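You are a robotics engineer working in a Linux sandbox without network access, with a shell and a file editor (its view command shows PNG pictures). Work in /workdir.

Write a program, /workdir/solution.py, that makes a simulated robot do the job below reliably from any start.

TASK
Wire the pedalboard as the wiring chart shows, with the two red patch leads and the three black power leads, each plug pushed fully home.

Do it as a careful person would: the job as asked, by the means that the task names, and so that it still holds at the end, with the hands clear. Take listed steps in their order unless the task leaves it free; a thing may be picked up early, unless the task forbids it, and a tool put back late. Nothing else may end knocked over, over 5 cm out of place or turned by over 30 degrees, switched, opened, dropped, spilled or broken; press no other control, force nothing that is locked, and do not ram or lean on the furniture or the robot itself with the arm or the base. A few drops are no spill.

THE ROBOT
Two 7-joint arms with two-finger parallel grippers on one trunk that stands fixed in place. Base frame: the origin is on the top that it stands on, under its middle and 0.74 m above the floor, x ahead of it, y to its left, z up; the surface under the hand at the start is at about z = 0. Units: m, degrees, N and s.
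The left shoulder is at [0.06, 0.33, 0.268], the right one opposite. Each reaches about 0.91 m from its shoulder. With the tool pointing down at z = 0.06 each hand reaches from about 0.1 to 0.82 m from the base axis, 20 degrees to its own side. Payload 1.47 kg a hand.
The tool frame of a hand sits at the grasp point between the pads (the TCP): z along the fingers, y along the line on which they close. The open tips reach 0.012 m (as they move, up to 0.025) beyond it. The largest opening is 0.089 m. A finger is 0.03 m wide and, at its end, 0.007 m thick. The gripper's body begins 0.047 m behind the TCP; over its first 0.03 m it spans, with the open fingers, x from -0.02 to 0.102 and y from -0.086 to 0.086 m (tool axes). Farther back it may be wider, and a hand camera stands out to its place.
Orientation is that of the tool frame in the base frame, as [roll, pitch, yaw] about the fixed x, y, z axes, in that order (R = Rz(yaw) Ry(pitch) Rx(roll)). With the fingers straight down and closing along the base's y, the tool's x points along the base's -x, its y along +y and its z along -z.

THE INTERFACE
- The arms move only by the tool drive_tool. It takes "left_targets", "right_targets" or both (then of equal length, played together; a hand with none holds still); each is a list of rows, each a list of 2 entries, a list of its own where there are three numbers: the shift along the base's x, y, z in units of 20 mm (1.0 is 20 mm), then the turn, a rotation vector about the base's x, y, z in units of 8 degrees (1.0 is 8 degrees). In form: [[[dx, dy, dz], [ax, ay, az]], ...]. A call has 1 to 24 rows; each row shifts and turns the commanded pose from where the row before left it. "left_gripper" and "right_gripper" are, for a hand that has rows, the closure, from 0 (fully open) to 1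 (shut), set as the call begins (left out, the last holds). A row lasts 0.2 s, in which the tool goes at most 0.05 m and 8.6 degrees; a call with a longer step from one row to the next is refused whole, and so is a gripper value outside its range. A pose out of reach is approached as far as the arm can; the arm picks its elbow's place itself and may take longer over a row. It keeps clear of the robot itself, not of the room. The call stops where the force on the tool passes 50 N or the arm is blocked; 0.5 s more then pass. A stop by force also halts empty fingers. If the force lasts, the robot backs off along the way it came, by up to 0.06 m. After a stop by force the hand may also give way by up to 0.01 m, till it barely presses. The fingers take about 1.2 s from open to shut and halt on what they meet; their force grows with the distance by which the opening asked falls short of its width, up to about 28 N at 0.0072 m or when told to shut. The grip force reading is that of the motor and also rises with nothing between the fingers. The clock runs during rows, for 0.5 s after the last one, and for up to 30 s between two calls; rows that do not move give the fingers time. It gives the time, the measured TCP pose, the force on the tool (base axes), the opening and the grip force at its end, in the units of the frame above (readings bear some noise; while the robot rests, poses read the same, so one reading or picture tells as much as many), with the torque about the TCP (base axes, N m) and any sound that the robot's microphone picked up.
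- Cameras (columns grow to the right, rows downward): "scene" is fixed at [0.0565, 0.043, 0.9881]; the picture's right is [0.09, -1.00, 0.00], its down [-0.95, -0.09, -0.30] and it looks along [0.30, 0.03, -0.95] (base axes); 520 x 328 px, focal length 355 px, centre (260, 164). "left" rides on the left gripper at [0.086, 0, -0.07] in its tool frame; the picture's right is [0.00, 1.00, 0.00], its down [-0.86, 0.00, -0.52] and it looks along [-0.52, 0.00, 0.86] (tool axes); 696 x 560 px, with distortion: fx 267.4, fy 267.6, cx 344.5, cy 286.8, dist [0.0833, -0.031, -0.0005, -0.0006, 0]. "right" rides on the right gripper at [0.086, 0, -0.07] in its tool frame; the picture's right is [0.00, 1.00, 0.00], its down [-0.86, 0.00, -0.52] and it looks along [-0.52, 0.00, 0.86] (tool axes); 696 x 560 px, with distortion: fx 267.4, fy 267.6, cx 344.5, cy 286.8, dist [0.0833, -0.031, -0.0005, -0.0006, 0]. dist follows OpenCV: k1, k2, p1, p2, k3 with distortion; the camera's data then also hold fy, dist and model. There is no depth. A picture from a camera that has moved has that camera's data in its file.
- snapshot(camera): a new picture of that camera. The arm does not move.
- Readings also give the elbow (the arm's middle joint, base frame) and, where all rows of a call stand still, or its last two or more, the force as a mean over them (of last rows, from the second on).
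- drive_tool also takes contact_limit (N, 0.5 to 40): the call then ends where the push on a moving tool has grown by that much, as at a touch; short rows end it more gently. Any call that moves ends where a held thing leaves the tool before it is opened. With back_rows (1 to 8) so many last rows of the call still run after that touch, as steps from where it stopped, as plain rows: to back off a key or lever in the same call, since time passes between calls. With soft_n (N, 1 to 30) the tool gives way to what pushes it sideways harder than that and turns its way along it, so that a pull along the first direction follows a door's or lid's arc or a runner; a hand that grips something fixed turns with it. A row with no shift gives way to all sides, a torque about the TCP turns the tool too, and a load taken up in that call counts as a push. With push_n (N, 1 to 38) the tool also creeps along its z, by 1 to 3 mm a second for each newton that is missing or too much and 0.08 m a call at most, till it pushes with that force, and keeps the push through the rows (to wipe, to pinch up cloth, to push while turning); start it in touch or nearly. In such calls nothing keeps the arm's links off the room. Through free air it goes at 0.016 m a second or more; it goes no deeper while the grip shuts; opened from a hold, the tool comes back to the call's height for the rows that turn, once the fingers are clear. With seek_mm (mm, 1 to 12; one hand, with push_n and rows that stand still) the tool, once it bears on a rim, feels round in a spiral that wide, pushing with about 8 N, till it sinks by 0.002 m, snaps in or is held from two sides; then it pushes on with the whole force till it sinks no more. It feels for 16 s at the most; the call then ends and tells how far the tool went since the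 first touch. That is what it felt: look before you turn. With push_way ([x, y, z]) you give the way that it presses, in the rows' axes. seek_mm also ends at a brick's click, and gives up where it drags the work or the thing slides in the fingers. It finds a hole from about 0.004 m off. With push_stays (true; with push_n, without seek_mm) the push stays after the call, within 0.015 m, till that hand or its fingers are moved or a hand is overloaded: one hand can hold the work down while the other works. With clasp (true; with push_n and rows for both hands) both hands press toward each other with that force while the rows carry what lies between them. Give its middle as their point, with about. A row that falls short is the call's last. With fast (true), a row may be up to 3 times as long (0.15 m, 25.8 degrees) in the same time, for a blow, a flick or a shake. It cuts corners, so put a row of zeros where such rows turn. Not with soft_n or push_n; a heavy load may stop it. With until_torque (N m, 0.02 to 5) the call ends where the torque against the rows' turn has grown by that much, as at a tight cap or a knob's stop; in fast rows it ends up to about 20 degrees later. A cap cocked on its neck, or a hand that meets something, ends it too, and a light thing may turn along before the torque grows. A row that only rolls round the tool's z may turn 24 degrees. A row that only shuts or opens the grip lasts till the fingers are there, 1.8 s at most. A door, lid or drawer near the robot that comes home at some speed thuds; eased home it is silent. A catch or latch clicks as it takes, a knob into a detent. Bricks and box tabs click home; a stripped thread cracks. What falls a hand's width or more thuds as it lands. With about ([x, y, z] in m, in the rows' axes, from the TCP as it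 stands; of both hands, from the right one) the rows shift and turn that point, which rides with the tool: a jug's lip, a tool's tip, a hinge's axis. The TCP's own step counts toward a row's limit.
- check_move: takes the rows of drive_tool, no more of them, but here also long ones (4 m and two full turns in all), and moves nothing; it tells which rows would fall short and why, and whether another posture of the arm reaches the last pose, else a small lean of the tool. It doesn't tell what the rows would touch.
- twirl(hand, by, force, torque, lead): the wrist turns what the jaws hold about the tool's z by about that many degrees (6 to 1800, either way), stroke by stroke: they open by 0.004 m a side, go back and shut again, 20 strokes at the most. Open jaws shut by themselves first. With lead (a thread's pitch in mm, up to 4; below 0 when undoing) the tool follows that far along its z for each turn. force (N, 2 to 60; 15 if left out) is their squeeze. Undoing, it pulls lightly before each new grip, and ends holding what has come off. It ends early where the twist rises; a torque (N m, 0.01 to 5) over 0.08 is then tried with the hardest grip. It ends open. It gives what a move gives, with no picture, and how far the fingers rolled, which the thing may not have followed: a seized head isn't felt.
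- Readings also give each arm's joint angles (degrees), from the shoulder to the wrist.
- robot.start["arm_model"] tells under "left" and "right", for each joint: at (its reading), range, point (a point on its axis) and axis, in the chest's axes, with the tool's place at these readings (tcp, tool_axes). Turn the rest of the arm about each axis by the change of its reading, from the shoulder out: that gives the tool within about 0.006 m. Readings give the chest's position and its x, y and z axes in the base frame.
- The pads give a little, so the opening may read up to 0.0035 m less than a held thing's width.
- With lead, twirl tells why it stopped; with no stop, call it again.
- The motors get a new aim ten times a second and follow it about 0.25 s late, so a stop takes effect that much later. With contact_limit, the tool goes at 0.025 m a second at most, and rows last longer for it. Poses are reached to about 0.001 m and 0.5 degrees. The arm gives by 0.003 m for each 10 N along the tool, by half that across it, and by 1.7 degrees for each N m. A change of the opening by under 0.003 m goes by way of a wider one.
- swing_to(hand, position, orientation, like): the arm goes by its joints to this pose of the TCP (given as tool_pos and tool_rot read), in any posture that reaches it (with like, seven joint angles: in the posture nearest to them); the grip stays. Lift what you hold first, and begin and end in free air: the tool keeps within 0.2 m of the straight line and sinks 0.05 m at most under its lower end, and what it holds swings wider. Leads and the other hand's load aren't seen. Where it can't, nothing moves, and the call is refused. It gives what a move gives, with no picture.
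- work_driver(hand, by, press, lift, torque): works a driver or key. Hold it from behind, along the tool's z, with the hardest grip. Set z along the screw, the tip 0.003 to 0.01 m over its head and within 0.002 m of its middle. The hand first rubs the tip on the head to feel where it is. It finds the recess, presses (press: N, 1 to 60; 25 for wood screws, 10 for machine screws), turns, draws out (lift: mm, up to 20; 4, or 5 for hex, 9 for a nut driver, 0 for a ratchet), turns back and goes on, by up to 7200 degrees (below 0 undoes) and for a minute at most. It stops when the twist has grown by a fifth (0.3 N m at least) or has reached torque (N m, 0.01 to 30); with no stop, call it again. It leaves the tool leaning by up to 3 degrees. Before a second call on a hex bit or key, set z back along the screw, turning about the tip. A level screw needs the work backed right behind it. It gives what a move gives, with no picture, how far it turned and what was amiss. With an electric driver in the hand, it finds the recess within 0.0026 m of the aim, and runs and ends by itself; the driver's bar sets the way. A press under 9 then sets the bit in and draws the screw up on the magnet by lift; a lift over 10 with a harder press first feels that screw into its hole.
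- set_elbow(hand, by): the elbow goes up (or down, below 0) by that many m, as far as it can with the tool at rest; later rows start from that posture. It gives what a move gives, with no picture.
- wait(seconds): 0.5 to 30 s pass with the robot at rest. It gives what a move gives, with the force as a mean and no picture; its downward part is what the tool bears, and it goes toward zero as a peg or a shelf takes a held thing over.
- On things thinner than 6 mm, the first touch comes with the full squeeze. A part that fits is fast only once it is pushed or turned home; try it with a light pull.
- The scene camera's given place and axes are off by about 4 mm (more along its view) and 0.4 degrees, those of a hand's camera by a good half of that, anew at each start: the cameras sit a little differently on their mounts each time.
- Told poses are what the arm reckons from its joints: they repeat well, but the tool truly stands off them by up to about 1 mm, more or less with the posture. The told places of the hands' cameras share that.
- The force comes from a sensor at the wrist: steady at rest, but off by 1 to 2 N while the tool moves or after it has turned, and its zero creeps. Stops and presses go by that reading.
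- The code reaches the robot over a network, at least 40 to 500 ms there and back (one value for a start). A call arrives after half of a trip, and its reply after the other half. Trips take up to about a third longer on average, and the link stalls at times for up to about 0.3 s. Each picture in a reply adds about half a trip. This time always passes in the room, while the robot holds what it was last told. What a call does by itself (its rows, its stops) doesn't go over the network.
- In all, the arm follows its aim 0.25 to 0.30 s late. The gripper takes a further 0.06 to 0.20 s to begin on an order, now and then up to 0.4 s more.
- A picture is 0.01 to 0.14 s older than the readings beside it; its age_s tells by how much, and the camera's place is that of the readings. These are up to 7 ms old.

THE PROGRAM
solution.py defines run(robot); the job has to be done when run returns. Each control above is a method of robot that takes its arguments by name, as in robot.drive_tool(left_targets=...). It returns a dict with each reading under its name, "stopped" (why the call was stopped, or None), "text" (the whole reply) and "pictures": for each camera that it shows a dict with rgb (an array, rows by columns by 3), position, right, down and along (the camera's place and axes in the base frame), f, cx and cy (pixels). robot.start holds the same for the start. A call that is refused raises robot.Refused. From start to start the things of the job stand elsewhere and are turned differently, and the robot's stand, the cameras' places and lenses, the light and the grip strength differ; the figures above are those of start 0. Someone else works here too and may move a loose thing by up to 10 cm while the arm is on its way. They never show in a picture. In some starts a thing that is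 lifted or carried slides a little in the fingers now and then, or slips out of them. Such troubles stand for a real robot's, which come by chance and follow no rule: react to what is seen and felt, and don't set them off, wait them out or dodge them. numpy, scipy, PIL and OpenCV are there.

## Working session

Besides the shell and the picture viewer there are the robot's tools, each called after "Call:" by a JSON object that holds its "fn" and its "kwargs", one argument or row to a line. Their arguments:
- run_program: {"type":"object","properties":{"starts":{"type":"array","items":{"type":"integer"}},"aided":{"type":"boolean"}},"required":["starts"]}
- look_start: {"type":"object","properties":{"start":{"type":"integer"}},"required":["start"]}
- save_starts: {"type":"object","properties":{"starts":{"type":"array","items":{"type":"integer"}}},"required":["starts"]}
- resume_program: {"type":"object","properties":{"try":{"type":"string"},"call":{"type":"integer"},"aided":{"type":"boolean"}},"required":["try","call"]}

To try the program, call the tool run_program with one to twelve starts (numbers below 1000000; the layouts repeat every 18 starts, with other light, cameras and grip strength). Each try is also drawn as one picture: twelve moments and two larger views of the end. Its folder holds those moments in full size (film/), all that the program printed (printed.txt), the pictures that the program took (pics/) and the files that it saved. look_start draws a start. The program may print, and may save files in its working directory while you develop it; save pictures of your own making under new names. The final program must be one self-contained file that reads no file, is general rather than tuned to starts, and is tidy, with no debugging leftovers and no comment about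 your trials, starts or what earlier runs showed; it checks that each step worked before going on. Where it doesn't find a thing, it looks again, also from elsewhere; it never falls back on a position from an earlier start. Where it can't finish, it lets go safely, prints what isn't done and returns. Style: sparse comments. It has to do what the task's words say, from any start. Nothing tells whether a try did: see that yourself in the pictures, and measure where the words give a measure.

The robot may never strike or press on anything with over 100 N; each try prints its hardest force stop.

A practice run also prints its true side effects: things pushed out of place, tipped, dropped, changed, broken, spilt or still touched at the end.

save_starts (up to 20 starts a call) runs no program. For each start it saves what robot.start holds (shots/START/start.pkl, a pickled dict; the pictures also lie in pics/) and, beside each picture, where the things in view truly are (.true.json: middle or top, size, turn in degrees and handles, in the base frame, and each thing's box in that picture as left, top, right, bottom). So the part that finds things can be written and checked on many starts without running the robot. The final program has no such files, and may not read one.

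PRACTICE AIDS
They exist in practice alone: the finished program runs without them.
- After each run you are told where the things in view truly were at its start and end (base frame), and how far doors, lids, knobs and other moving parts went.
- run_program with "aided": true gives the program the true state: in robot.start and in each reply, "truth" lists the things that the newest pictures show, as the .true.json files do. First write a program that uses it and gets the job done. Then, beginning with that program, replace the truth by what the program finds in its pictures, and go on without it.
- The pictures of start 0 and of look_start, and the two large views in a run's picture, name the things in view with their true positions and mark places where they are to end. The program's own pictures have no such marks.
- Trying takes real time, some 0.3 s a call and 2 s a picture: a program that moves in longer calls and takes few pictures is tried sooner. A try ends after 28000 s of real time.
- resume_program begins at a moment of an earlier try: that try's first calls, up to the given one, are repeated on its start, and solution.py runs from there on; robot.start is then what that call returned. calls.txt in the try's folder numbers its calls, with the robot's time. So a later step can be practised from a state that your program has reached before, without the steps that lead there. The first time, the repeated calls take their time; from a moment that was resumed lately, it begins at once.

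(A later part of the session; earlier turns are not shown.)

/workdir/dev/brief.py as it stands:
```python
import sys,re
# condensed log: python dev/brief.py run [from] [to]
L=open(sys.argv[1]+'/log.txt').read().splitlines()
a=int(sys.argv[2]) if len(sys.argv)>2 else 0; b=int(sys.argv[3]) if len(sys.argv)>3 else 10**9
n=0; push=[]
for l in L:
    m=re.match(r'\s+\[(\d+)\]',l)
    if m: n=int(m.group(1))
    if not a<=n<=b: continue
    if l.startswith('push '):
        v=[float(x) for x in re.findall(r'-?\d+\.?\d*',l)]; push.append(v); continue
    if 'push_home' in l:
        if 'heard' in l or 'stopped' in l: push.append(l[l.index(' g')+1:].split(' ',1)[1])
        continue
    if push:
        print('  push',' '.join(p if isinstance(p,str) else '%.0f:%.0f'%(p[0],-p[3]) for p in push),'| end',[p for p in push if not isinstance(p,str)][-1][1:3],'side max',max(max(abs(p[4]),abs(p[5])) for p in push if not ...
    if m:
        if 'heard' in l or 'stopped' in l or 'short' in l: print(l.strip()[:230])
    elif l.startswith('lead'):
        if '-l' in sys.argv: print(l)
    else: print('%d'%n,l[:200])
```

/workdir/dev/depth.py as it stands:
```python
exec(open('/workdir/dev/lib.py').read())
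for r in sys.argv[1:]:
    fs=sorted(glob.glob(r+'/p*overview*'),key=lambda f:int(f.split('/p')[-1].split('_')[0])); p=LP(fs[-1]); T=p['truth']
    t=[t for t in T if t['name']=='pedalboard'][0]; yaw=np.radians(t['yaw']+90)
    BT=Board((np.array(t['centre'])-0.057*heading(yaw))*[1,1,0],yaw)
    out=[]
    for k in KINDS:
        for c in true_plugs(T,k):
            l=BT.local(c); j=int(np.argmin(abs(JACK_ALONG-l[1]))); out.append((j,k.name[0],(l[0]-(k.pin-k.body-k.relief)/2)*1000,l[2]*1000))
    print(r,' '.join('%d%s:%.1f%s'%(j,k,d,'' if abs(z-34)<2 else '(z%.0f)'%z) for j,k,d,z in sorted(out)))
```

Call:
{"fn": "run_program", "kwargs": {
  "starts": [73,76,80,82,85,89],
  "aided": true
}}

```text
start 73: the program ran to its end; ended at 1358 s after 713 calls; force stops 0; side effects: none; picture: runs/021_start73/film.png
truly, at the start (base frame, m): red patch lead middle [0.349, -0.003, 0.004]; patch plug middle [0.341, 0.237, 0.007], turned 11.0 degrees; patch plug middle [0.325, -0.244, 0.007], turned 176.0 degrees; red patch lead middle [0.275, 0.081, 0.003]; patch plug middle [0.281, 0.323, 0.007], turned 12.0 degrees; patch plug middle [0.268, -0.161, 0.007], turned 159.0 degrees; black power lead middle [0.427, -0.077, 0.002]; power plug middle [0.369, 0.101, 0.005], turned 18.0 degrees; power plug middle [0.482, -0.255, 0.005], turned -162.0 degrees; black power lead middle [0.327, -0.037, 0.002]; power plug middle [0.306, 0.143, 0.005], turned 166.0 degrees; power plug middle [0.374, -0.217, 0.005], turned 5.0 degrees; black power lead middle [0.187, 0.073, 0.002]; power plug middle [0.171, 0.26, 0.005], turned -175.0 degrees; power plug middle [0.205, -0.112, 0.005], turned 6.0 degrees; pedalboard middle [0.488, 0.039, 0.04], turned -85.0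 degrees
truly, at the end (base frame, m): red patch lead middle [0.349, -0.036, 0.017]; patch plug middle [0.448, 0.117, 0.034], turned 92.0 degrees; patch plug middle [0.46, -0.177, 0.034], turned 93.0 degrees; red patch lead middle [0.34, 0.02, 0.016]; patch plug middle [0.445, 0.166, 0.034], turned -84.0 degrees; patch plug middle [0.458, -0.111, 0.034], turned -91.0 degrees; black power lead middle [0.356, -0.108, 0.018]; power plug middle [0.444, -0.03, 0.033], turned 72.0 degrees; power plug middle [0.449, -0.145, 0.034], turned 93.0 degrees; black power lead middle [0.363, -0.019, 0.021]; power plug middle [0.439, 0.084, 0.034], turned 92.0 degrees; power plug middle [0.444, -0.063, 0.034], turned 96.0 degrees; black power lead middle [0.349, 0.094, 0.02]; power plug middle [0.434, 0.199, 0.034], turned -79.0 degrees; power plug middle [0.443, 0.003, 0.034], turned 94.0 degrees
Trying again: the plug isn't held
Trying again: the plug isn't held
Trying again: the plug isn't held
Trying again: the plug didn't go into ECHO DC
Trying again: a finger came down on something
Trying again: a finger came down on something
Trying again: a finger came down on something

start 76: the program ran to its end; ended at 840 s after 505 calls; force stops 0; side effects: none; picture: runs/021_start76/film.png
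truly, at the start (base frame, m): red patch lead middle [0.342, 0.005, 0.003]; patch plug middle [0.339, 0.247, 0.007], turned 9.0 degrees; patch plug middle [0.344, -0.237, 0.007], turned 173.0 degrees; red patch lead middle [0.266, -0.079, 0.003]; patch plug middle [0.267, 0.163, 0.007], turned 10.0 degrees; patch plug middle [0.262, -0.321, 0.007], turned 165.0 degrees; black power lead middle [0.374, 0.01, 0.002]; power plug middle [0.374, 0.197, 0.005], turned 179.0 degrees; power plug middle [0.374, -0.177, 0.005], turned 1.0 degrees; black power lead middle [0.301, 0.114, 0.002]; power plug middle [0.281, 0.3, 0.005], turned -174.0 degrees; power plug middle [0.321, -0.071, 0.005], turned 7.0 degrees; black power lead middle [0.216, -0.061, 0.002]; power plug middle [0.205, 0.125, 0.005], turned -177.0 degrees; power plug middle [0.23, -0.247, 0.005], turned 4.0 degrees; wiring chart middle [0.656, 0.022, 0.191], turned -90.0 degrees
truly, at the end (base frame, m): red patch lead middle [0.324, -0.038, 0.016]; patch plug middle [0.414, 0.113, 0.034], turned -67.0 degrees; patch plug middle [0.455, -0.162, 0.034], turned -83.0 degrees; red patch lead middle [0.337, -0.095, 0.018]; patch plug middle [0.421, 0.065, 0.034], turned 98.0 degrees; patch plug middle [0.464, -0.227, 0.034], turned -94.0 degrees; black power lead middle [0.334, -0.051, 0.016]; power plug middle [0.416, 0.031, 0.034], turned -79.0 degrees; power plug middle [0.438, -0.115, 0.034], turned -82.0 degrees; black power lead middle [0.327, 0.032, 0.016]; power plug middle [0.399, 0.144, 0.034], turned -81.0 degrees; power plug middle [0.428, -0.049, 0.034], turned -84.0 degrees; black power lead middle [0.345, -0.155, 0.019]; power plug middle [0.433, -0.082, 0.034], turned 97.0 degrees; power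 plug middle [0.449, -0.196, 0.034], turned -86.0 degrees
Trying again: the jack SUPPLY 12 V wasn't seen

start 80: the program ran to its end; ended at 725 s after 496 calls; force stops 0; side effects: none; picture: runs/021_start80/film.png
truly, at the start (base frame, m): red patch lead middle [0.356, -0.109, 0.003]; patch plug middle [0.337, 0.133, 0.007], turned 12.0 degrees; patch plug middle [0.375, -0.35, 0.007], turned 177.0 degrees; red patch lead middle [0.26, 0.062, 0.003]; patch plug middle [0.245, 0.303, 0.007], turned 13.0 degrees; patch plug middle [0.273, -0.18, 0.007], turned 169.0 degrees; black power lead middle [0.373, 0.003, 0.002]; power plug middle [0.372, 0.189, 0.005], turned 180.0 degrees; power plug middle [0.374, -0.184, 0.005], turned 3.0 degrees; black power lead middle [0.299, -0.024, 0.002]; power plug middle [0.286, 0.163, 0.005], turned -176.0 degrees; power plug middle [0.313, -0.21, 0.005], turned 5.0 degrees; black power lead middle [0.186, -0.006, 0.002]; power plug middle [0.23, 0.175, 0.005], turned 166.0 degrees; power plug middle [0.145, -0.188, 0.005], turned -13.0 degrees; cream control knob middle [0.398, 0.378, 0.01], turned -90.0 degrees
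truly, at the end (base frame, m): red patch lead middle [0.316, 0.009, 0.016]; patch plug middle [0.438, 0.152, 0.034], turned -96.0 degrees; patch plug middle [0.405, -0.141, 0.034], turned -98.0 degrees; red patch lead middle [0.317, 0.065, 0.016]; patch plug middle [0.443, 0.201, 0.034], turned -98.0 degrees; patch plug middle [0.413, -0.075, 0.034], turned -100.0 degrees; black power lead middle [0.317, -0.014, 0.02]; power plug middle [0.412, 0.007, 0.034], turned -96.0 degrees; power plug middle [0.399, -0.107, 0.034], turned -100.0 degrees; black power lead middle [0.323, 0.04, 0.02]; power plug middle [0.424, 0.12, 0.034], turned -94.0 degrees; power plug middle [0.408, -0.026, 0.034], turned -96.0 degrees; black power lead middle [0.337, 0.145, 0.021]; power plug middle [0.437, 0.235, 0.034], turned 72.0 degrees; power plug middle [0.415, 0.04, 0.034], turned -96.0 degrees

start 82: the program ran to its end; ended at 977 s after 706 calls; force stops 0; side effects: none; picture: runs/021_start82/film.png
truly, at the start (base frame, m): red patch lead middle [0.369, -0.128, 0.004]; patch plug middle [0.345, 0.112, 0.007], turned -175.0 degrees; patch plug middle [0.403, -0.368, 0.007], turned 7.0 degrees; red patch lead middle [0.291, -0.015, 0.004]; patch plug middle [0.268, 0.224, 0.007], turned -179.0 degrees; patch plug middle [0.311, -0.255, 0.007], turned 6.0 degrees; black power lead middle [0.377, -0.014, 0.002]; power plug middle [0.381, 0.173, 0.005], turned 177.0 degrees; power plug middle [0.368, -0.201, 0.005], turned -1.0 degrees; black power lead middle [0.281, 0.127, 0.002]; power plug middle [0.275, 0.313, 0.005], turned -178.0 degrees; power plug middle [0.285, -0.059, 0.005], turned 4.0 degrees; black power lead middle [0.219, 0.003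, 0.002]; power plug middle [0.194, 0.188, 0.005], turned -172.0 degrees; power plug middle [0.247, -0.182, 0.005], turned 9.0 degrees; pedalboard middle [0.496, 0.045, 0.039], turned -90.0 degrees
truly, at the end (base frame, m): red patch lead middle [0.338, -0.017, 0.012]; patch plug middle [0.434, 0.134, 0.034], turned 90.0 degrees; patch plug middle [0.437, -0.161, 0.034], turned -91.0 degrees; red patch lead middle [0.324, 0.041, 0.018]; patch plug middle [0.434, 0.183, 0.034], turned -91.0 degrees; patch plug middle [0.436, -0.095, 0.034], turned -89.0 degrees; black power lead middle [0.348, -0.035, 0.018]; power plug middle [0.425, -0.013, 0.034], turned 79.0 degrees; power plug middle [0.426, -0.128, 0.034], turned -91.0 degrees; black power lead middle [0.336, 0.116, 0.019]; power plug middle [0.424, 0.216, 0.034], turned -82.0 degrees; power plug middle [0.424, 0.02, 0.033], turned 107.0 degrees; black power lead middle [0.329, 0.026, 0.02]; power plug middle [0.424, 0.101, 0.034], turned -88.0 degrees; power plug middle [0.425, -0.046, 0.035], turned -85.0 degrees
Trying again: the plug points another way
Trying again: the plug points another way
Trying again: a finger came down on something

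start 85: the program ran to its end; ended at 772 s after 523 calls; force stops 0; side effects: none; picture: runs/021_start85/film.png
truly, at the start (base frame, m): red patch lead middle [0.339, 0.027, 0.003]; patch plug middle [0.336, 0.269, 0.007], turned 8.0 degrees; patch plug middle [0.343, -0.215, 0.007], turned 174.0 degrees; red patch lead middle [0.275, 0.052, 0.003]; patch plug middle [0.28, 0.294, 0.007], turned 9.0 degrees; patch plug middle [0.268, -0.19, 0.007], turned 164.0 degrees; black power lead middle [0.376, -0.009, 0.002]; power plug middle [0.376, 0.177, 0.005], turned 179.0 degrees; power plug middle [0.375, -0.196, 0.005], turned 0.0 degrees; black power lead middle [0.296, 0.019, 0.002]; power plug middle [0.289, 0.206, 0.005], turned -178.0 degrees; power plug middle [0.304, -0.167, 0.005], turned 3.0 degrees; black power lead middle [0.238, -0.078, 0.002]; power plug middle [0.244, 0.108, 0.005], turned 178.0 degrees; power plug middle [0.236, -0.265, 0.005], turned -1.0 degrees; pedalboard middle [0.485, -0.019, 0.039], turned -86.0 degrees
truly, at the end (base frame, m): red patch lead middle [0.326, -0.038, 0.017]; patch plug middle [0.418, 0.111, 0.034], turned -74.0 degrees; patch plug middle [0.454, -0.165, 0.034], turned -84.0 degrees; red patch lead middle [0.338, -0.097, 0.018]; patch plug middle [0.425, 0.062, 0.034], turned 92.0 degrees; patch plug middle [0.463, -0.23, 0.034], turned 101.0 degrees; black power lead middle [0.33, 0.03, 0.016]; power plug middle [0.404, 0.142, 0.034], turned -83.0 degrees; power plug middle [0.429, -0.052, 0.034], turned -84.0 degrees; black power lead middle [0.336, -0.06, 0.015]; power plug middle [0.419, 0.028, 0.034], turned 95.0 degrees; power plug middle [0.438, -0.117, 0.034], turned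 101.0 degrees; black power lead middle [0.344, -0.156, 0.018]; power plug middle [0.434, -0.085, 0.034], turned 93.0 degrees; power plug middle [0.448, -0.199, 0.034], turned -87.0 degrees
Trying again: the plug didn't go into TUNER DC

start 89: the program ran to its end; ended at 737 s after 475 calls; force stops 0; side effects: none; picture: runs/021_start89/film.png
truly, at the start (base frame, m): red patch lead middle [0.338, 0.002, 0.003]; patch plug middle [0.339, 0.244, 0.007], turned 7.0 degrees; patch plug middle [0.337, -0.24, 0.007], turned 173.0 degrees; red patch lead middle [0.225, 0.059, 0.004]; patch plug middle [0.248, 0.3, 0.007], turned -5.0 degrees; patch plug middle [0.2, -0.182, 0.007], turned 175.0 degrees; black power lead middle [0.371, 0.087, 0.002]; power plug middle [0.371, 0.274, 0.005], turned 179.0 degrees; power plug middle [0.37, -0.1, 0.005], turned 0.0 degrees; black power lead middle [0.298, -0.034, 0.002]; power plug middle [0.3, 0.153, 0.005], turned 179.0 degrees; power plug middle [0.298, -0.221, 0.005], turned 0.0 degrees; black power lead middle [0.208, 0.087, 0.002]; power plug middle [0.191, 0.273, 0.005], turned -175.0 degrees; power plug middle [0.228, -0.098, 0.005], turned 5.0 degrees; cream control knob middle [0.458, 0.378, 0.01], turned -90.0 degrees
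truly, at the end (base frame, m): red patch lead middle [0.329, -0.026, 0.015]; patch plug middle [0.43, 0.119, 0.034], turned -83.0 degrees; patch plug middle [0.45, -0.158, 0.034], turned -87.0 degrees; red patch lead middle [0.338, -0.075, 0.018]; patch plug middle [0.433, 0.07, 0.034], turned -83.0 degrees; patch plug middle [0.455, -0.224, 0.034], turned -87.0 degrees; black power lead middle [0.34, -0.037, 0.018]; power plug middle [0.425, 0.037, 0.033], turned 76.0 degrees; power plug middle [0.437, -0.11, 0.034], turned -86.0 degrees; black power lead middle [0.342, -0.137, 0.017]; power plug middle [0.434, -0.077, 0.034], turned 93.0 degrees; power plug middle [0.443, -0.191, 0.034], turned 97.0 degrees; black power lead middle [0.335, 0.044, 0.022]; power plug middle [0.417, 0.151, 0.034], turned -85.0 degrees; power plug middle [0.432, -0.044, 0.034], turned -92.0 degrees
```

```bash
cd /workdir; python dev/depth.py runs/021_*; python dev/sum.py runs/021_* | cut -c1-200
```

```text
runs/021_start73 1b:-0.0 2r:1.2 3r:1.6 4b:-1.1 6b:-1.3 7b:-2.0 8b:-3.8 9r:-0.3 10b:-3.1 11r:-1.8
runs/021_start76 1b:-2.9 2r:-0.4 3r:-0.1 4b:-1.8 6b:-1.1 7b:-0.7 8b:-0.4 9r:1.9 10b:-0.7 11r:1.8
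runs/021_start80 1b:-0.4 2r:1.1 3r:1.3 4b:-1.3 6b:-1.9 7b:-1.5 8b:-2.0 9r:0.1 10b:-2.5 11r:-0.9
runs/021_start82 1b:-2.0 2r:-0.0 3r:-0.0 4b:-2.0 6b:-2.0 7b:-1.0 8b:-1.0 9r:2.0 10b:-0.0 11r:3.0
runs/021_start85 1b:-2.7 2r:-0.6 3r:0.4 4b:-1.7 6b:-1.5 7b:-0.6 8b:-0.5 9r:1.5 10b:-0.6 11r:2.5
runs/021_start89 1b:-2.2 2r:0.5 3r:0.1 4b:-2.2 6b:-0.9 7b:-1.2 8b:-0.5 9r:1.2 10b:-0.1 11r:1.5
== runs/021_start73
    17 camera right [0.9 1.2 4.3] [0, 1, 2, 3, 4, 5, 6, 7, 8, 9, 10, 11]
    28 camera left [-2.2  0.8  3.9] [0, 1, 2, 3, 4, 5, 6, 7, 8, 9, 10, 11]
30 bNone [[23.0, -289.0], [-54.0, 73.0]]
    30 lay out [  23. -289.] to [-100. -280.] 18
 s1.0 b19 e0 r0 k0.0
61 b8 [ -90 -222] s0.97 b19 e-20 r0 k0.37 J6*[0.1, 2.0] PUSH -18:-0 -13:0 -12:-0 -9:0 -7:-0 -6:2 -3:5 -2:6 0:6 heard: snap 2:6 3:11 3:17 [1.5, -0.2] side6.5
91 b4 [-119 150] s0.97 b19 e-40 r0 k3.15
    101 SETBACK the plug isn't held
106 b4 [-120 154] s1.0 b19 e40 r0 k2.83
    115 SETBACK the plug isn't held
120 b4 [-122 153] s0.98 b19 e30 r0 k3.31
    129 SETBACK the plug isn't held
134 bNone [[-14.0, -90.0], [-123.0, 154.0]]
    138 draw out [-140.  -77.   26.] 129 centred 2 back 0.216 risk 1.51 to [ -72. -118.   26.] 129
    [143] 308.7s draw_out l [311.4, -78.9, 88.6] [-179.8, -0.2, -42.9] F[3.0, 0.4, -1.6] g2.9 stopped in row 15 (left hand): the force on the tool changed by as much as was a
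    150 stands {8: 0.0}
    152 stands {8: 0.0}
154 b4 [-134 138] s0.96 b19 e-85 r0 k1.5 J7*[0.5, -0.6] PUSH -18:-0 -18:7 -18:11 -18:11 -18:15 [-0.9, -2.5] side1.4 PUSH -15:-7 -15:-1 -13:2 -10:-2 -9:4 -7:0 -6:4 -2:2 -2:3 1:2 4:-0 4:2 7:2 10:-0 11:1
    195 SETBACK the plug didn't go into ECHO DC
204 bNone [[-14.0, -90.0], [-25.0, 69.0]]
    208 draw out [-53.  56.  26.] 27 centred 0 back 0.044 risk 0.31 to [-153.  103.   26.] 62
220 bNone [[-14.0, -91.0], [-137.0, 134.0]]
    224 draw out [-170.   51.   26.] 81 centred 2 back 0.068 risk 1.2 to [-209.   18.   26.] 116
236 b4 [-211 106] s0.99 b19 e0 r0 k4.37
    243 SETBACK a finger came down on something
248 b4 [-212 106] s1.0 b19 e10 r0 k4.54
    255 SETBACK a finger came down on something
260 b4 [-212 106] s1.0 b29 e0 r0 k4.66
    [266] 563.0s come_down l [237.8, 105.4, 33.3] [-179.8, 0.1, -89.5] F[0.3, 0.3, 0.9] g22.4 stopped in row 4 (left hand): the force on the tool changed by as much as was as
    266 SETBACK a finger came down on something
271 bNone [[-14.0, -90.0], [-212.0, 106.0]]
    275 draw out [-169.  -63.   26.] 123 centred 0 back 0.156 risk 1.09 to [ -69. -174.   26.] 123
288 b4 [-167 -21]
288 b4 [-167 -21]
    292 draw out [-139.  -58.   26.] 128 centred 0 back 0.024 risk 0.17 to [-92. -42.  26.] 128
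303 b4 [-121 -5] s1.0 b19 e0 r0 k0.0 J8*[0.2, 1.5] ok@-0:14 [0.7, -0.4]
331 r3 [-48 102] s0.95 b19 e0 r-6 k0.23 J7*[0.4, 0.5] ok@-1:19 [1.0, 0.2]
369 r11 [-152 -297] s0.95 b19 e0 r0 k0.0 J5*[-0.8, 1.2] PUSH -34:-0 -30:0 -28:0 -26:0 -24:0 -23:1 -18:0 -15:3 -12:3 -10:3 -9:4 -8:7 -7:10 -6:12 -3:9 -1:9 1:9 heard: snap 3:9 4:14 4:20 [1.6, -1.0] side
407 r2 [-175 248] s0.93 b19 e0 r0 k0.0 J4*[0.2, -0.3] ok@1:16 [2.0, -0.7]
443 r9 [-194 -206] s0.95 b19 e0 r0 k0.0 J4*[-0.5, 1.0] PUSH -34:-0 -30:0 -28:-0 -26:-0 -24:1 -23:2 -18:1 -15:3 -11:3 -9:3 -7:7 -6:10 -4:9 -2:10 -1:9 1:10 heard: snap 3:10 4:17 [1.4, -0.6] side5.1
478 b10 [ -97 -292] s0.96 b19 e0 r0 k0.0 J3*[-0.6, 0.1] PUSH -16:-0 -11:-0 -9:-0 -7:-0 -6:1 -4:4 -2:5 -1:7 1:6 heard: snap 3:6 3:13 4:18 [2.1, -0.9] side5.6
507 b7 [-184 58] s1.0 b19 e0 r0 k0.0 J2*[-0.1, 1.3] ok@-2:15 [1.0, -1.0]
535 b6 [-253 -128] s1.0 b19 e0 r0 k0.0 J3[0.4, -1.9] PUSH -16:-0 -12:0 -10:0 -8:0 -7:2 -7:6 -4:4 -3:6 -2:8 0:6 heard: snap 2:7 2:12 2:18 [3.5, -0.5] side5.5
566 b1 [-255 223]
566 b1 [-255 223]
    570 draw out [-236.  182.   26.] 119 centred 2 back 0.024 risk 0.17 to [-124.  177.   26.] 84
582 b1 [-115 222] s1.0 b19 e0 r0 k0.0 J3*[0.0, -0.2] PUSH -16:-0 -12:1 -11:4 -10:3 -9:4 -7:7 -5:6 heard: snap -3:6 -2:11 -2:18 [0.8, -2.1] side6.6
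    622 SABOTAGE 7 0.0:-1.3 -0.1:1.9 -0.1:3.5 -0.2:5.1 -0.5:6.0 -1.6:5.9 -3.1:5.8
    650 SABOTAGE 9 0.1:-1.0 0.1:0.6 -0.0:3.4 -0.0:5.7 -0.0:7.2 -0.0:8.6 -0.1:9.8 -0.9:10.2 -1.9:9.9 -3.0:10.0 -4.0:10.0 -5.2:10.0 -6.0:9.9 -7.0:10.0 -8.1:10.2 -9.3:10.1 -14.3
    655 stands {8: 1.5, 4: 0.0, 3: 0.0, 2: 0.0, 9: 18.0, 7: 3.5, 6: 0.0, 1: 0.0}
    657 stands {8: 0.5, 4: 0.3, 3: -0.0, 11: -0.0, 2: 0.2, 9: 17.3, 10: -0.4, 7: 2.7, 6: -0.1}
    659 reseat 9 17.0 1.5
 PUSH -17:1 -16:6 -14:5 -12:4 -12:6 -11:9 -10:10 -9:12 -7:11 -4:10 -3:10 -1:11 1:10 1:13 1:17 [1.0, 0.4] side3.9
    686 stands {8: 1.5, 4: 0.0, 3: 0.0, 2: 0.0, 9: 0.5, 7: 3.5, 6: 0.0, 1: 0.0}
    688 stands {8: 1.0, 4: -0.1, 3: -0.0, 11: 0.2, 2: 0.1, 9: -0.1, 10: -0.2, 7: 2.6, 6: 0.2}
    690 reseat 7 1.0 1.5
 PUSH -1:1 -1:3 -1:6 2:6 2:8 2:12 3:14 3:16 [1.4, 0.2] side3.7
    710 stands {8: 1.0, 4: 0.0, 3: 0.0, 2: 0.0, 9: 0.0, 7: 0.0, 6: 0.0, 1: -0.5}
    712 stands {8: 0.5, 4: -0.1, 3: -0.0, 11: -0.3, 2: 0.1, 9: -0.1, 10: -0.7, 7: 0.1, 6: 0.2}
    713 real 2526 cpu 111
== runs/021_start76
    17 camera right [-0.3  1.4  1.9] [0, 1, 2, 3, 4, 5, 6, 7, 8, 9, 10, 11]
    28 camera left [-0.8  0.  -6.9] [0, 1, 2, 3, 4, 5, 6, 7, 8, 9]
30 b4 [-29 222] s1.0 b19 e0 r-16 k0.44 J11*[-0.5, 0.6] PUSH -16:-0 -12:-0 -10:-0 -8:-0 -7:-0 -5:0 -2:3 -1:5 0:7 2:6 heard: snap 4:6 5:13 5:20 [-1.2, -1.0] side6.4
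61 b8 [ -68 -190] s1.0 b19 e0 r0 k0.0 J7*[-1.6, -0.6] ok@1:18 [-0.3, -0.7]
90 b6 [-110 -40] s1.0 b19 e0 r0 k0.0 J10*[-0.6, 0.8] ok@1:18 [0.0, -0.2]
118 b1 [-115 276] s1.0 b19 e0 r0 k0.0 J5*[0.5, 1.3] PUSH -16:-0 -12:0 -9:0 -8:0 -7:1 -5:3 -4:6 -2:8 -0:6 heard: snap 2:7 2:11 3:17 [-0.8, -0.7] side7.7
148 r2 [-82 269] s0.97 b19 e0 r0 k0.0 J5*[-0.2, -0.1] ok@3:15 [-0.6, -1.0]
185 r9 [ -97 -215] s0.96 b19 e0 r0 k0.0 J5*[-1.6, -0.5] ok@1:18 [-0.3, -0.8]
222 r3 [-143 189] s0.97 b19 e0 r0 k0.0 J5*[-0.1, 0.8] ok@3:19 [-1.3, -0.6]
260 r11 [-189 -286] s0.97 b19 e0 r0 k0.0 J2*[-1.8, -0.3] ok@12:12 [-2.1, -1.3]
299 b7 [-216 166] s1.0 b19 e0 r0 k0.0 J1[-0.1, -0.0] J1[0.1, -0.3]
    313 SETBACK the jack SUPPLY 12 V wasn't seen
320 b7 [-175 133] s1.0 b19 e0 r0 k0.0 J3*[-1.0, 0.5] ok@1:18 [-0.4, -0.9]
350 b10 [-234 -273]
350 b10 [-234 -273]
    354 draw out [-234. -228.   26.] -93 centred 0 back 0.024 risk 0.17 to [-128. -198.   26.] -93
366 b10 [-128 -248] s1.0 b19 e0 r0 k0.0 J2*[-1.4, 1.0] ok@13:13 [-2.4, -1.1]
    414 SABOTAGE 1 -0.5:1.5 -0.5:2.8 -0.7:5.8 -1.3:6.1 -2.2:5.8
    429 SABOTAGE 3 0.4:2.8 0.4:2.7 0.4:5.4 0.4:7.8 -0.1:9.1 -1.2:9.0 -2.4:9.1
    434 stands {4: 0.5, 8: -0.2, 6: 0.1, 1: 2.1, 2: -0.1, 9: 0.1, 3: 2.7, 7: -0.0}
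    436 stands {4: 0.3, 8: 0.0, 6: -0.1, 2: 0.2, 9: 0.3, 3: 3.0, 11: -0.0, 7: -0.3, 10: 0.1}
    438 reseat 1 1.5 0.0
 PUSH -1:-0 -1:4 0:6 1:8 1:11 1:15 [-0.9, 0.5] side5.3
    456 stands {4: 0.1, 8: 0.3, 6: -0.1, 1: -0.1, 2: 0.3, 9: 0.2, 3: 2.7, 7: -0.1}
    458 stands {4: 0.1, 8: 0.3, 6: 0.4, 1: -0.1, 2: 0.3, 9: 0.2, 3: 2.7, 11: -0.0, 7: 0.4, 10: 0.6}
    460 reseat 3 2.5 0.0
 PUSH -2:0 -2:4 -2:8 -1:9 1:9 1:13 1:16 [-0.5, -0.2] side3.4
    479 stands {4: -0.1, 8: 0.5, 6: 0.2, 1: -0.3, 2: 0.1, 9: -0.1, 3: -0.0, 7: 0.1}
    481 stands {4: 4.2, 8: 1.7, 6: 3.0, 1: -0.0, 2: 5.8, 9: 1.2, 3: 4.8, 11: -0.1, 7: 2.4, 10: 0.6}
    483 reseat 8 1.0 1.0
 PUSH -2:1 -2:5 -1:7 -1:9 -1:10 -1:13 -1:15 [-0.5, -0.7] side3.1
    502 stands {4: 0.5, 8: 0.0, 6: 0.0, 1: 0.0, 2: 0.0, 9: 0.5, 3: 0.0, 7: 0.5}
    504 stands {4: 0.6, 8: 0.3, 6: -0.1, 1: -0.1, 2: 0.3, 9: 0.2, 3: 0.2, 11: -0.0, 7: 0.4, 10: 0.1}
    505 real 1637 cpu 47
== runs/021_start80
    17 camera right [-0.4  0.1  5. ] [0, 1, 2, 3, 4, 5, 6, 7, 8, 9, 10, 11]
    28 camera left [0.3 0.4 4. ] [0, 1, 2, 3, 4, 5, 6, 7, 8, 9, 10, 11]
34 b10 [ -31 -248] s0.99 b19 e-85 r11 k1.61 J6*[-0.4, 0.7] PUSH -17:-0 -13:-0 -11:-0 -9:-0 -7:0 -6:2 -4:3 -2:5 -2:6 -1:8 heard: snap 2:6 3:11 3:17 [-0.0, -0.8] side5.6
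70 b7 [-67 127] s1.0 b19 e0 r0 k0.0 J7*[0.5, 1.8] ok@2:16 [0.1, -0.4]
104 r11 [ -16 -421] s0.98 b19 e0 r0 k0.0 J4*[-0.8, 1.1] ok@3:18 [-0.2, -0.8]
142 r3 [-90 94] s0.93 b19 e0 r0 k0.0 J8*[1.3, 0.8] ok@4:15 [-0.3, -0.4]
180 b8 [ -90 -278] s0.99 b19 e0 r0 k0.0 J6*[-0.6, -0.0] PUSH -16:-0 -12:0 -10:0 -9:1 -7:2 -5:4 -4:6 -4:8 -1:6 heard: snap 1:7 1:13 1:18 [0.4, -0.5] side5.7
210 b4 [-147 80] s0.98 b19 e0 r0 k0.0 J6*[1.2, 1.3] PUSH -17:-0 -12:0 -11:0 -8:0 -7:2 -6:4 -4:6 -3:8 -1:6 heard: snap 1:6 1:12 1:18 [-0.8, -0.7] side5.8
240 r9 [-133 -246] s0.98 b19 e0 r0 k0.0 J3*[-0.6, -0.1] ok@4:14 [-0.1, -1.4]
278 r2 [-202 229]
278 r2 [-202 229]
    282 draw out [-196.  184.   26.] 97 centred 2 back 0.024 risk 0.17 to [-114.  113.   26.] 97
294 r2 [-113 168] s0.96 b19 e0 r0 k0.0 J5*[0.4, -0.3] ok@3:15 [0.2, -1.0]
332 b6 [-259 -272]
332 b1 [-205 98] s1.0 b19 e0 r0 k0.0 J4*[0.1, -0.7] ok@12:11 [1.9, -1.1]
364 b6 [-212 -109] s1.0 b19 e0 r0 k0.0 J3*[-0.0, 0.3] ok@2:18 [0.8, -1.2]
    405 SABOTAGE 4 -0.5:1.0 -0.5:2.2 -0.7:4.5 -0.7:5.7 -0.9:6.1 -2.2:6.5 -3.4:6.4
    433 SABOTAGE 2 -0.6:-0.0 -0.7:2.4 -0.7:3.4 -0.7:4.3 -0.8:6.3 -0.8:6.9 -0.8:9.1 -1.2:9.7 -1.7:9.7 -2.9:9.3 -3.4:9.5 -4.7:9.4 -5.4:9.8 -6.7:9.5 -7.9:9.5 -8.4:9.7 -9.8:9.5 -
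    438 stands {7: 0.4, 3: 0.0, 8: -0.0, 4: 2.6, 9: 0.6, 2: 16.9, 1: -0.2, 6: -0.2}
    440 stands {10: 0.1, 7: 0.4, 11: -0.0, 3: 0.2, 8: 0.3, 4: 3.1, 9: 0.2, 2: 17.8, 6: -0.1}
    442 reseat 4 1.5 0.5
 PUSH -2:-0 -2:3 -2:5 -1:6 1:6 1:10 1:13 1:15 [0.1, -0.4] side3.9
    462 stands {7: 0.0, 3: 0.0, 8: -0.5, 4: 0.0, 9: 0.0, 2: 17.0, 1: 0.0, 6: 0.0}
    464 stands {10: 0.0, 7: 0.0, 11: 0.5, 3: -0.5, 8: 0.0, 4: 0.0, 9: 0.0, 2: 17.0, 6: 0.0}
    466 reseat 2 16.0 -1.0
 PUSH -16:-0 -14:3 -12:3 -11:4 -11:6 -10:7 -9:10 -9:11 -9:12 -4:10 -3:9 -0:9 1:9 2:12 2:14 [0.8, 0.3] side2.9
    493 stands {7: 0.0, 3: 0.5, 8: 0.0, 4: 0.5, 9: 0.5, 2: 0.0, 1: 0.5, 6: 0.0}
    495 stands {10: 0.0, 7: 0.0, 11: 0.0, 3: -0.5, 8: 0.0, 4: 0.0, 9: 0.0, 2: 0.0, 6: 0.0}
    496 real 1426 cpu 59
== runs/021_start82
    17 camera right [-0.8  0.4 -1.7] [0, 1, 2, 3, 4, 5, 6, 7, 8, 9, 10, 11]
    28 camera left [ 3.1 -1.2  3.8] [0, 1, 2, 3, 4, 5, 6, 7, 8, 9, 10, 11]
34 b6 [-153 -103] s1.0 b19 e0 r0 k0.0 J12*[-0.5, -0.8] PUSH -15:-0 -12:0 -10:0 -8:0 -6:2 -6:3 -4:5 -3:6 -2:8 heard: snap 1:7 2:10 2:15 [1.1, -0.7] side5.3
64 b1 [-163 268] s1.0 b19 e0 r0 k0.0 J7*[-1.3, 0.6] PUSH -16:-0 -12:-0 -10:0 -8:1 -7:3 -5:5 -4:6 -4:8 heard: snap -1:6 0:11 0:16 [0.5, -0.4] side5.9
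97 b7 [-56 128] s1.0 b19 e0 r-6 k0.13 J9*[-1.3, 0.8] ok@1:16 [0.3, -0.8]
131 b10 [ -79 -242] s1.0 b19 e10 r0 k0.06 J5*[-0.4, -0.6] ok@4:16 [0.2, -1.1]
162 r3 [-93 60] s0.98 b19 e0 r0 k0.0 J6*[-0.9, 1.2] ok@2:16 [-0.3, -0.7]
199 r11 [ -54 -301] s0.96 b19 e0 r0 k0.0 J4*[0.0, 0.2] ok@2:15 [0.4, -1.0]
234 r9 [-151 -292] s0.96 b19 e0 r0 k0.0 J4*[-0.9, 0.5] ok@2:15 [1.0, -1.0]
269 r2 [-180 203] s0.99 b19 e0 r0 k0.0 J5*[-0.8, 0.8] ok@2:15 [0.3, -0.9]
305 b8 [-194 -224] s1.0 b19 e0 r0 k0.0 J3*[-0.3, -1.4] ok@2:16 [1.1, -0.7]
334 b4 [-245 152]
334 b4 [-245 152]
    338 draw out [-234.  107.   26.] 108 centred 0 back 0.024 risk 0.17 to [-178.   50.   26.] 108
350 b4 [-190 102] s1.0 b19 e0 r0 k0.0 J2*[-1.1, 1.4] PUSH -16:-0 -13:0 -11:0 -9:1 -7:2 -6:4 -5:6 -4:7 -2:7 heard: snap 0:7 1:13 1:19 [-0.5, -0.3] side5.4
    [393] 593.2s _sab l [409.8, -46.0, 55.4] [180.0, 0.0, -179.4] F[0.9, 0.4, 0.5] g10.9 heard: pop
    394 SABOTAGE 8 0.2:2.7 0.2:4.4 0.1:6.1 -0.7:6.4 -1.6:6.6 -2.5:6.5 -3.6:6.1 -8.3:0.9 -8.4:0.5
    409 SABOTAGE 9 -1.2:-0.9 -1.2:1.3 -1.3:3.4 -1.3:5.2 -1.3:6.6 -1.4:8.2 -2.0:8.9
    414 stands {6: -0.4, 1: 0.1, 7: -0.0, 3: 0.2, 9: 0.1, 2: 0.4, 8: 7.3, 4: 0.0}
    416 stands {6: 0.0, 7: 0.0, 10: 0.0, 3: 0.0, 11: 0.0, 9: 1.0, 2: -0.5, 8: 8.0, 4: 0.0}
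    418 reseat 8 7.5 -2.5
    430 stands {6: -0.4, 1: 0.1, 7: -0.0, 3: 0.2, 9: 0.6, 2: -0.1, 4: 0.0}
    432 stands {6: 0.2, 7: 0.1, 10: 0.3, 3: -0.0, 11: 0.2, 9: 0.9, 2: 0.1, 4: -0.1}
434 b8 [ -19 -101]
    436 SETBACK the plug points another way
438 bNone [[-14.0, 58.0], [-21.0, -94.0]]
    442 draw out [-68. -44.  26.] -47 centred 7 back 0.092 risk 0.64 to [-148.  137.   26.] -81
    [447] 657.9s draw_out l [372.2, -1.4, 39.5] [-179.9, 0.0, -46.2] F[2.8, 0.0, -2.1] g2.0 stopped in row 5 (left hand): the force on the tool changed by as much as was aske
    455 stands {6: 0.0, 1: 0.0, 7: 2.0, 3: 0.0, 9: 1.0, 2: 0.0, 4: 0.0}
    457 stands {6: 0.2, 7: 1.6, 10: -0.2, 3: -0.0, 11: -0.3, 9: 0.4, 2: 0.1, 4: 0.4}
    459 reseat 7 1.0 0.5
 PUSH -1:-0 -1:4 -1:6 0:8 1:12 1:15 [0.4, -0.8] side3.9
    477 stands {6: -0.4, 1: 0.1, 7: -0.0, 3: 0.2, 9: 0.1, 2: 0.4, 4: 0.0}
    479 stands {6: 0.2, 7: 0.1, 10: -0.2, 3: -0.0, 11: -0.3, 9: 0.9, 2: 0.1, 4: -0.1}
481 b8 [ -19 -101]
    483 SETBACK the plug points another way
485 bNone [[-14.0, 58.0], [-21.0, -101.0]]
    489 draw out [-68. -43.  26.] -50 centred 7 back 0.1 risk 0.74 to [-148.  138.   26.] -85
    [494] 717.4s draw_out l [372.4, 0.3, 38.3] [180.0, 0.0, -49.7] F[2.8, 0.2, -2.3] g2.0 stopped in row 5 (left hand): the force on the tool changed by as much as was asked;
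    502 stands {6: 0.1, 1: 0.1, 7: 1.0, 3: 0.2, 9: 0.1, 2: 0.4, 4: 0.0}
    504 stands {6: -0.1, 7: 1.9, 10: 0.1, 3: 0.2, 11: -0.0, 9: 1.2, 2: 0.3, 4: 0.1}
    506 reseat 7 1.5 1.5
 PUSH -2:-1 -2:3 -1:6 -0:7 -0:9 -0:13 -0:16 [-0.4, -0.6] side4.4
    525 stands {6: -0.4, 1: 0.1, 7: -0.0, 3: -0.3, 9: 0.1, 2: -0.1, 4: 0.0}
    527 stands {6: -0.1, 7: 0.9, 10: 0.1, 3: -0.3, 11: -0.0, 9: 1.2, 2: -0.2, 4: 0.1}
    529 reseat 9 1.5 1.0
 PUSH -2:0 -2:4 -2:7 -1:9 -1:12 -1:15 [0.4, 0.7] side4.0
    547 stands {6: 0.0, 1: -0.5, 7: 0.5, 3: 0.0, 9: 0.0, 2: 0.0, 4: 0.0}
    549 stands {6: -0.1, 7: 0.4, 10: 0.1, 3: 0.2, 11: -0.0, 9: 0.2, 2: 0.3, 4: 0.1}
551 bNone [[-14.0, 57.0], [-21.0, -101.0]]
    555 draw out [-66. -44.  26.] -54 centred 7 back 0.096 risk 0.67 to [-147.  138.   26.] -89
    [560] 794.3s draw_out l [373.9, -1.4, 38.2] [179.7, 0.0, -52.7] F[4.3, 0.4, -2.4] g2.0 stopped in row 5 (left hand): the force on the tool changed by as much as was asked
    568 stands {6: 0.0, 1: 0.0, 7: 1.5, 3: 0.0, 9: 0.0, 2: 0.0, 4: 0.0}
    570 stands {6: 0.0, 7: 1.0, 10: 0.0, 3: 0.0, 11: 0.0, 9: 0.0, 2: -0.5, 4: 0.0}
572 bNone [[-14.0, 58.0], [-21.0, -101.0]]
    576 draw out [-65. -44.  26.] -55 centred 8 back 0.1 risk 0.7 to [-147.  137.   26.] -90
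    [581] 825.6s draw_out l [374.2, -0.3, 38.6] [180.0, 0.2, -54.5] F[4.5, 0.3, -2.6] g2.0 stopped in row 5 (left hand): the force on the tool changed by as much as was asked
    589 stands {6: 0.5, 1: 0.0, 7: 2.5, 3: 0.0, 9: 0.5, 2: 0.0, 4: 0.0}
    591 stands {6: 0.0, 7: 2.0, 10: 0.5, 3: 0.0, 11: 0.0, 9: 0.5, 2: 0.0, 4: 0.0}
    593 reseat 7 2.0 1.0
 PUSH -2:-0 -2:4 -2:6 -0:6 0:9 0:13 0:16 [0.5, 0.1] side4.1
    612 stands {6: 0.2, 1: -0.3, 7: 0.1, 3: -0.0, 9: -0.1, 2: 0.1, 4: 0.4}
    614 stands {6: 0.1, 7: -0.0, 10: -0.1, 3: 0.2, 11: -0.3, 9: 0.1, 2: -0.1, 4: 0.0}
616 bNone [[-14.0, 58.0], [-24.0, -101.0]]
    621 draw out [-75. -30.  26.] -62 centred 4 back 0.112 risk 3.72 to [-153.  153.   26.] -62
    [626] 880.4s draw_out r [365.1, 11.2, 46.3] [179.9, -0.3, 118.7] F[3.4, -1.0, -2.4] g2.3 stopped in row 7 (right hand): the force on the tool changed by as much as was as
    634 stands {6: 0.5, 1: -0.5, 7: 1.0, 3: 0.0, 9: 0.0, 2: 0.0, 4: 0.0}
    636 stands {6: 1.0, 7: 1.5, 10: 0.0, 3: 0.0, 11: 0.0, 9: 0.0, 2: 0.0, 4: 0.0}
    638 reseat 7 1.5 1.0
 PUSH -1:0 -1:4 -0:6 1:8 1:10 1:14 1:17 [-0.1, -0.7] side4.5
    657 stands {6: 0.7, 1: -0.3, 7: 0.1, 3: -0.0, 9: -0.1, 2: 0.1, 4: -0.1}
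    659 stands {6: 0.9, 7: 0.4, 10: 0.1, 3: -0.3, 11: -0.0, 9: 0.2, 2: -0.2, 4: 0.1}
661 bNone [[-14.0, 57.0], [-23.0, -101.0]]
    665 draw out [-94. -12.  26.] -42 centred 1 back 0.14 risk 3.01 to [-151.  126.   26.] -42
    668 SETBACK a finger came down on something
673 b8 [ -31 -105] s0.99 b19 e0 r0 k0.1 J2*[-1.8, 0.4] ok@1:17 [1.0, 0.2]
    703 stands {6: 0.5, 1: -0.5, 7: 0.0, 3: 0.0, 9: 0.0, 2: 0.0, 4: 0.0, 8: 0.0}
    705 stands {6: 0.7, 7: 0.1, 10: -0.2, 3: -0.0, 11: -0.3, 9: -0.1, 2: 0.1, 4: -0.1, 8: 0.0}
    706 real 2199 cpu 84
== runs/021_start85
    17 camera right [ 0.8 -0.8  1.4] [0, 1, 2, 3, 4, 5, 6, 7, 8, 9, 10, 11]
    28 camera left [ 0.2 -1.2 -1.4] [0, 1, 2, 3, 4, 5, 6, 7, 8, 9, 10, 11]
30 b1 [-36 203] s1.0 b19 e0 r-11 k0.33 J8*[0.0, -0.0] PUSH -16:-0 -13:0 -10:0 -8:0 -8:2 -6:3 -3:6 -1:6 heard: snap 1:7 2:10 2:17 [0.2, -0.4] side6.1
59 b6 [ -73 -134] s0.98 b19 e10 r0 k0.18 J11*[-0.1, 0.2] ok@2:16 [2.3, -0.2]
90 b4 [-120 237] s0.99 b19 e-45 r0 k0.97 J8*[0.3, 1.2] PUSH -16:-0 -12:-0 -10:0 -8:2 -6:4 -5:6 -4:8 -2:6 heard: snap -0:6 -0:13 -0:18 [0.1, -1.0] side5.0
120 b8 [-129 -166] s0.98 b19 e0 r0 k0.0 J8*[-0.7, -0.1] PUSH -17:-0 -13:0 -11:0 -10:0 -7:0 -6:2 -4:4 -3:5 -2:7 0:6 heard: snap 2:6 3:11 3:17 [1.9, 0.1] side6.1
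151 r2 [-70 290] s0.96 b19 e0 r0 k0.0 J5*[0.8, 1.1] ok@3:17 [0.6, -0.7]
188 r9 [ -98 -196] s0.96 b19 e0 r0 k0.0 J6*[-1.0, -0.4] ok@4:15 [1.8, -0.7]
226 r3 [-124 320] s0.97 b19 e0 r0 k0.0 J4*[0.8, 1.2] ok@2:18 [0.6, -0.3]
263 r11 [-168 -209] s0.98 b19 e0 r0 k0.0 J2*[-0.7, 0.6] ok@13:14 [-0.5, -1.0]
308 b7 [-175 152] s1.0 b19 e0 r0 k0.0 J3*[-0.6, 1.0] ok@0:17 [0.9, -0.5]
337 b10 [-223 -246] s1.0 b19 e0 r0 k0.0 J2*[-0.6, -0.1] ok@12:14 [-0.5, -0.9]
    [387] 578.8s _sab l [390.0, 140.2, 55.3] [180.0, 0.0, -172.5] F[0.7, -0.9, 0.4] g10.8 heard: pop
    388 SABOTAGE 1 -0.2:3.1 -0.2:3.7 -0.4:6.7 -1.2:6.4 -2.2:6.5 -3.0:6.5 -4.4:4.1 -8.0:0.7 -8.7:0.7
    408 SABOTAGE 3 0.8:1.4 0.8:4.0 0.7:5.6 0.7:8.0 -0.1:8.3 -0.8:8.9 -2.0:8.6 -3.0:8.8 -3.9:8.8 -5.0:9.0 -5.6:8.8 -6.8:8.8
    413 stands {1: 9.0, 6: 0.0, 4: 0.0, 8: 0.0, 2: 0.0, 9: 0.0, 3: 8.0, 7: 0.0}
    415 stands {6: 0.0, 4: 0.0, 8: 0.0, 2: 0.0, 9: 0.0, 3: 8.0, 11: 0.0, 7: 0.0, 10: 0.0}
    417 reseat 1 8.5 0.5
    429 stands {6: 0.2, 4: -0.1, 8: 0.0, 2: 0.1, 9: -0.1, 3: 8.0, 7: 0.6}
    431 stands {6: -0.1, 4: 0.1, 8: 0.3, 2: 0.3, 9: 0.2, 3: 7.7, 11: -0.0, 7: -0.1, 10: 0.1}
    433 reseat 3 7.0 0.0
 PUSH -7:-0 -7:7 -6:9 -4:9 -2:9 -0:9 1:10 1:15 [0.6, -0.1] side4.0
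    453 stands {6: 0.0, 4: 0.0, 8: 0.0, 2: 0.0, 9: 0.0, 3: 0.0, 7: 0.0}
    455 stands {6: 0.0, 4: -0.5, 8: 0.0, 2: 0.0, 9: 0.0, 3: -0.5, 11: 0.0, 7: 0.0, 10: 0.0}
457 b1 [-23 179] s0.98 b19 e0 r0 k0.0 J3*[-0.2, -0.1] PUSH -16:-0 -12:0 -10:0 -8:3 -8:6 -8:11 -8:14 [0.5, -0.5] side3.9 PUSH -8:8 -8:13 -8:15 [-2.2, 4.3] side2.8
    483 SETBACK the plug didn't go into TUNER DC
490 b1 [-87 212] s1.0 b19 e0 r0 k0.0 J3*[-0.2, 0.1] PUSH -16:-0 -12:-0 -10:-0 -8:1 -7:2 -5:5 -5:6 -4:8 heard: snap -0:6 1:11 1:17 [0.9, -0.6] side5.0
    520 stands {6: 0.0, 4: 0.5, 8: 0.0, 2: 0.0, 9: 0.5, 3: 0.5, 7: 0.5, 1: 0.0}
    522 stands {6: -0.5, 4: -0.5, 8: 0.0, 2: 0.0, 9: 0.0, 3: 0.0, 11: 0.0, 7: 0.0, 10: -0.5}
    523 real 1636 cpu 47
== runs/021_start89
    17 camera right [1.6 0.3 1.7] [0, 1, 2, 3, 4, 5, 6, 7, 8, 9, 10, 11]
    28 camera left [ 0.5 -0.9  3.5] [0, 1, 2, 3, 4, 5, 6, 7, 8, 9, 10, 11]
30 b4 [-54 287] s0.95 b19 e0 r0 k0.0 J11*[-0.5, -0.1] PUSH -16:-0 -11:0 -9:0 -8:-0 -6:2 -5:4 -4:5 -3:8 -1:6 heard: snap 1:7 1:13 2:18 [1.0, -0.6] side5.7
59 b8 [ -65 -147] s1.0 b19 e0 r0 k0.0 J9*[-2.4, 1.3] ok@4:17 [1.2, -0.1]
90 r2 [-87 251] s0.93 b19 e0 r0 k0.0 J7*[-0.3, -0.6] ok@2:17 [1.4, -0.1]
126 r9 [ -97 -236] s0.97 b19 e0 r0 k0.0 J7*[-1.4, 1.2] ok@4:19 [0.9, -0.9]
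165 b7 [-128 169] s0.97 b19 e0 r0 k0.0 J6*[-0.5, 0.2] ok@2:18 [1.4, -0.3]
196 b10 [-135 -211] s0.89 b19 e0 r0 k0.0 J3*[-0.8, 1.0] PUSH -16:-0 -12:-0 -10:-0 -8:2 -7:2 -6:3 -4:6 -3:7 -1:6 heard: snap 1:6 2:11 2:14 4:14 6:13 10:12 13:12 [-0.5, -0.8] side5.1
233 r3 [-175 315] s0.95 b19 e0 r0 k0.0 J5*[-1.0, 1.0] ok@3:18 [0.6, -0.1]
271 r11 [-254 -200] s0.94 b19 e0 r0 k0.0 J2*[-1.0, 1.1] ok@14:13 [-0.1, -0.7]
318 b1 [-227 309]
318 b6 [-224 -60] s1.0 b19 e0 r0 k0.0 J4*[-1.7, 1.5] PUSH -15:-0 -11:-0 -9:-0 -8:-0 -6:2 -5:3 -3:4 -2:7 -0:6 heard: snap 2:6 2:12 2:16 [1.4, -1.6] side5.0
348 b1 [-210 251]
348 b1 [-210 251]
    352 draw out [-199.  207.   26.] 108 centred 0 back 0.024 risk 0.17 to [-146.  147.   26.] 108
364 b1 [-158 195] s0.95 b19 e0 r0 k0.0 J3*[0.1, -0.7] PUSH -15:-0 -11:-0 -10:0 -8:2 -7:3 -5:4 -4:6 -3:8 heard: snap -0:6 1:9 1:16 [1.1, -0.2] side5.3
    405 SABOTAGE 4 -0.0:1.6 -0.0:3.3 -0.0:5.3 -0.3:6.1 -2.2:6.3 -2.7:6.1 -3.1:6.0
    420 SABOTAGE 2 -0.2:0.9 -0.2:2.9 -0.3:5.1 -0.3:7.6 -0.4:9.8 -1.0:10.8 -1.8:10.5
    425 stands {4: 3.8, 8: -0.5, 2: 2.2, 9: 0.3, 7: 0.2, 3: 0.5, 6: -0.1, 1: -0.1}
    427 stands {4: 3.3, 8: 0.0, 2: 1.7, 9: 0.3, 7: 0.2, 10: 0.1, 3: -0.0, 11: 0.5, 6: -0.1}
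    429 reseat 4 2.5 0.5
 PUSH -2:0 -2:3 -1:6 0:6 2:7 2:11 2:14 2:16 [1.0, 0.2] side3.8
    449 stands {4: -0.2, 8: 0.0, 2: 2.2, 9: 0.3, 7: 0.2, 3: 0.5, 6: 0.4, 1: -0.1}
    451 stands {4: -0.1, 8: 0.3, 2: 2.0, 9: 0.5, 7: 0.1, 10: -0.3, 3: 0.7, 11: -0.0, 6: -0.2}
    453 reseat 2 1.0 0.5
 PUSH -0:0 -0:4 -0:8 0:9 1:12 2:14 2:18 [1.0, -0.1] side4.8
    472 stands {4: 0.4, 8: 0.0, 2: 0.1, 9: 0.9, 7: 0.1, 3: -0.0, 6: 0.2, 1: -0.3}
    474 stands {4: 0.0, 8: 0.3, 2: -0.1, 9: 0.6, 7: -0.0, 10: -0.1, 3: 0.2, 11: -0.3, 6: 0.1}
    475 real 1420 cpu 46
```

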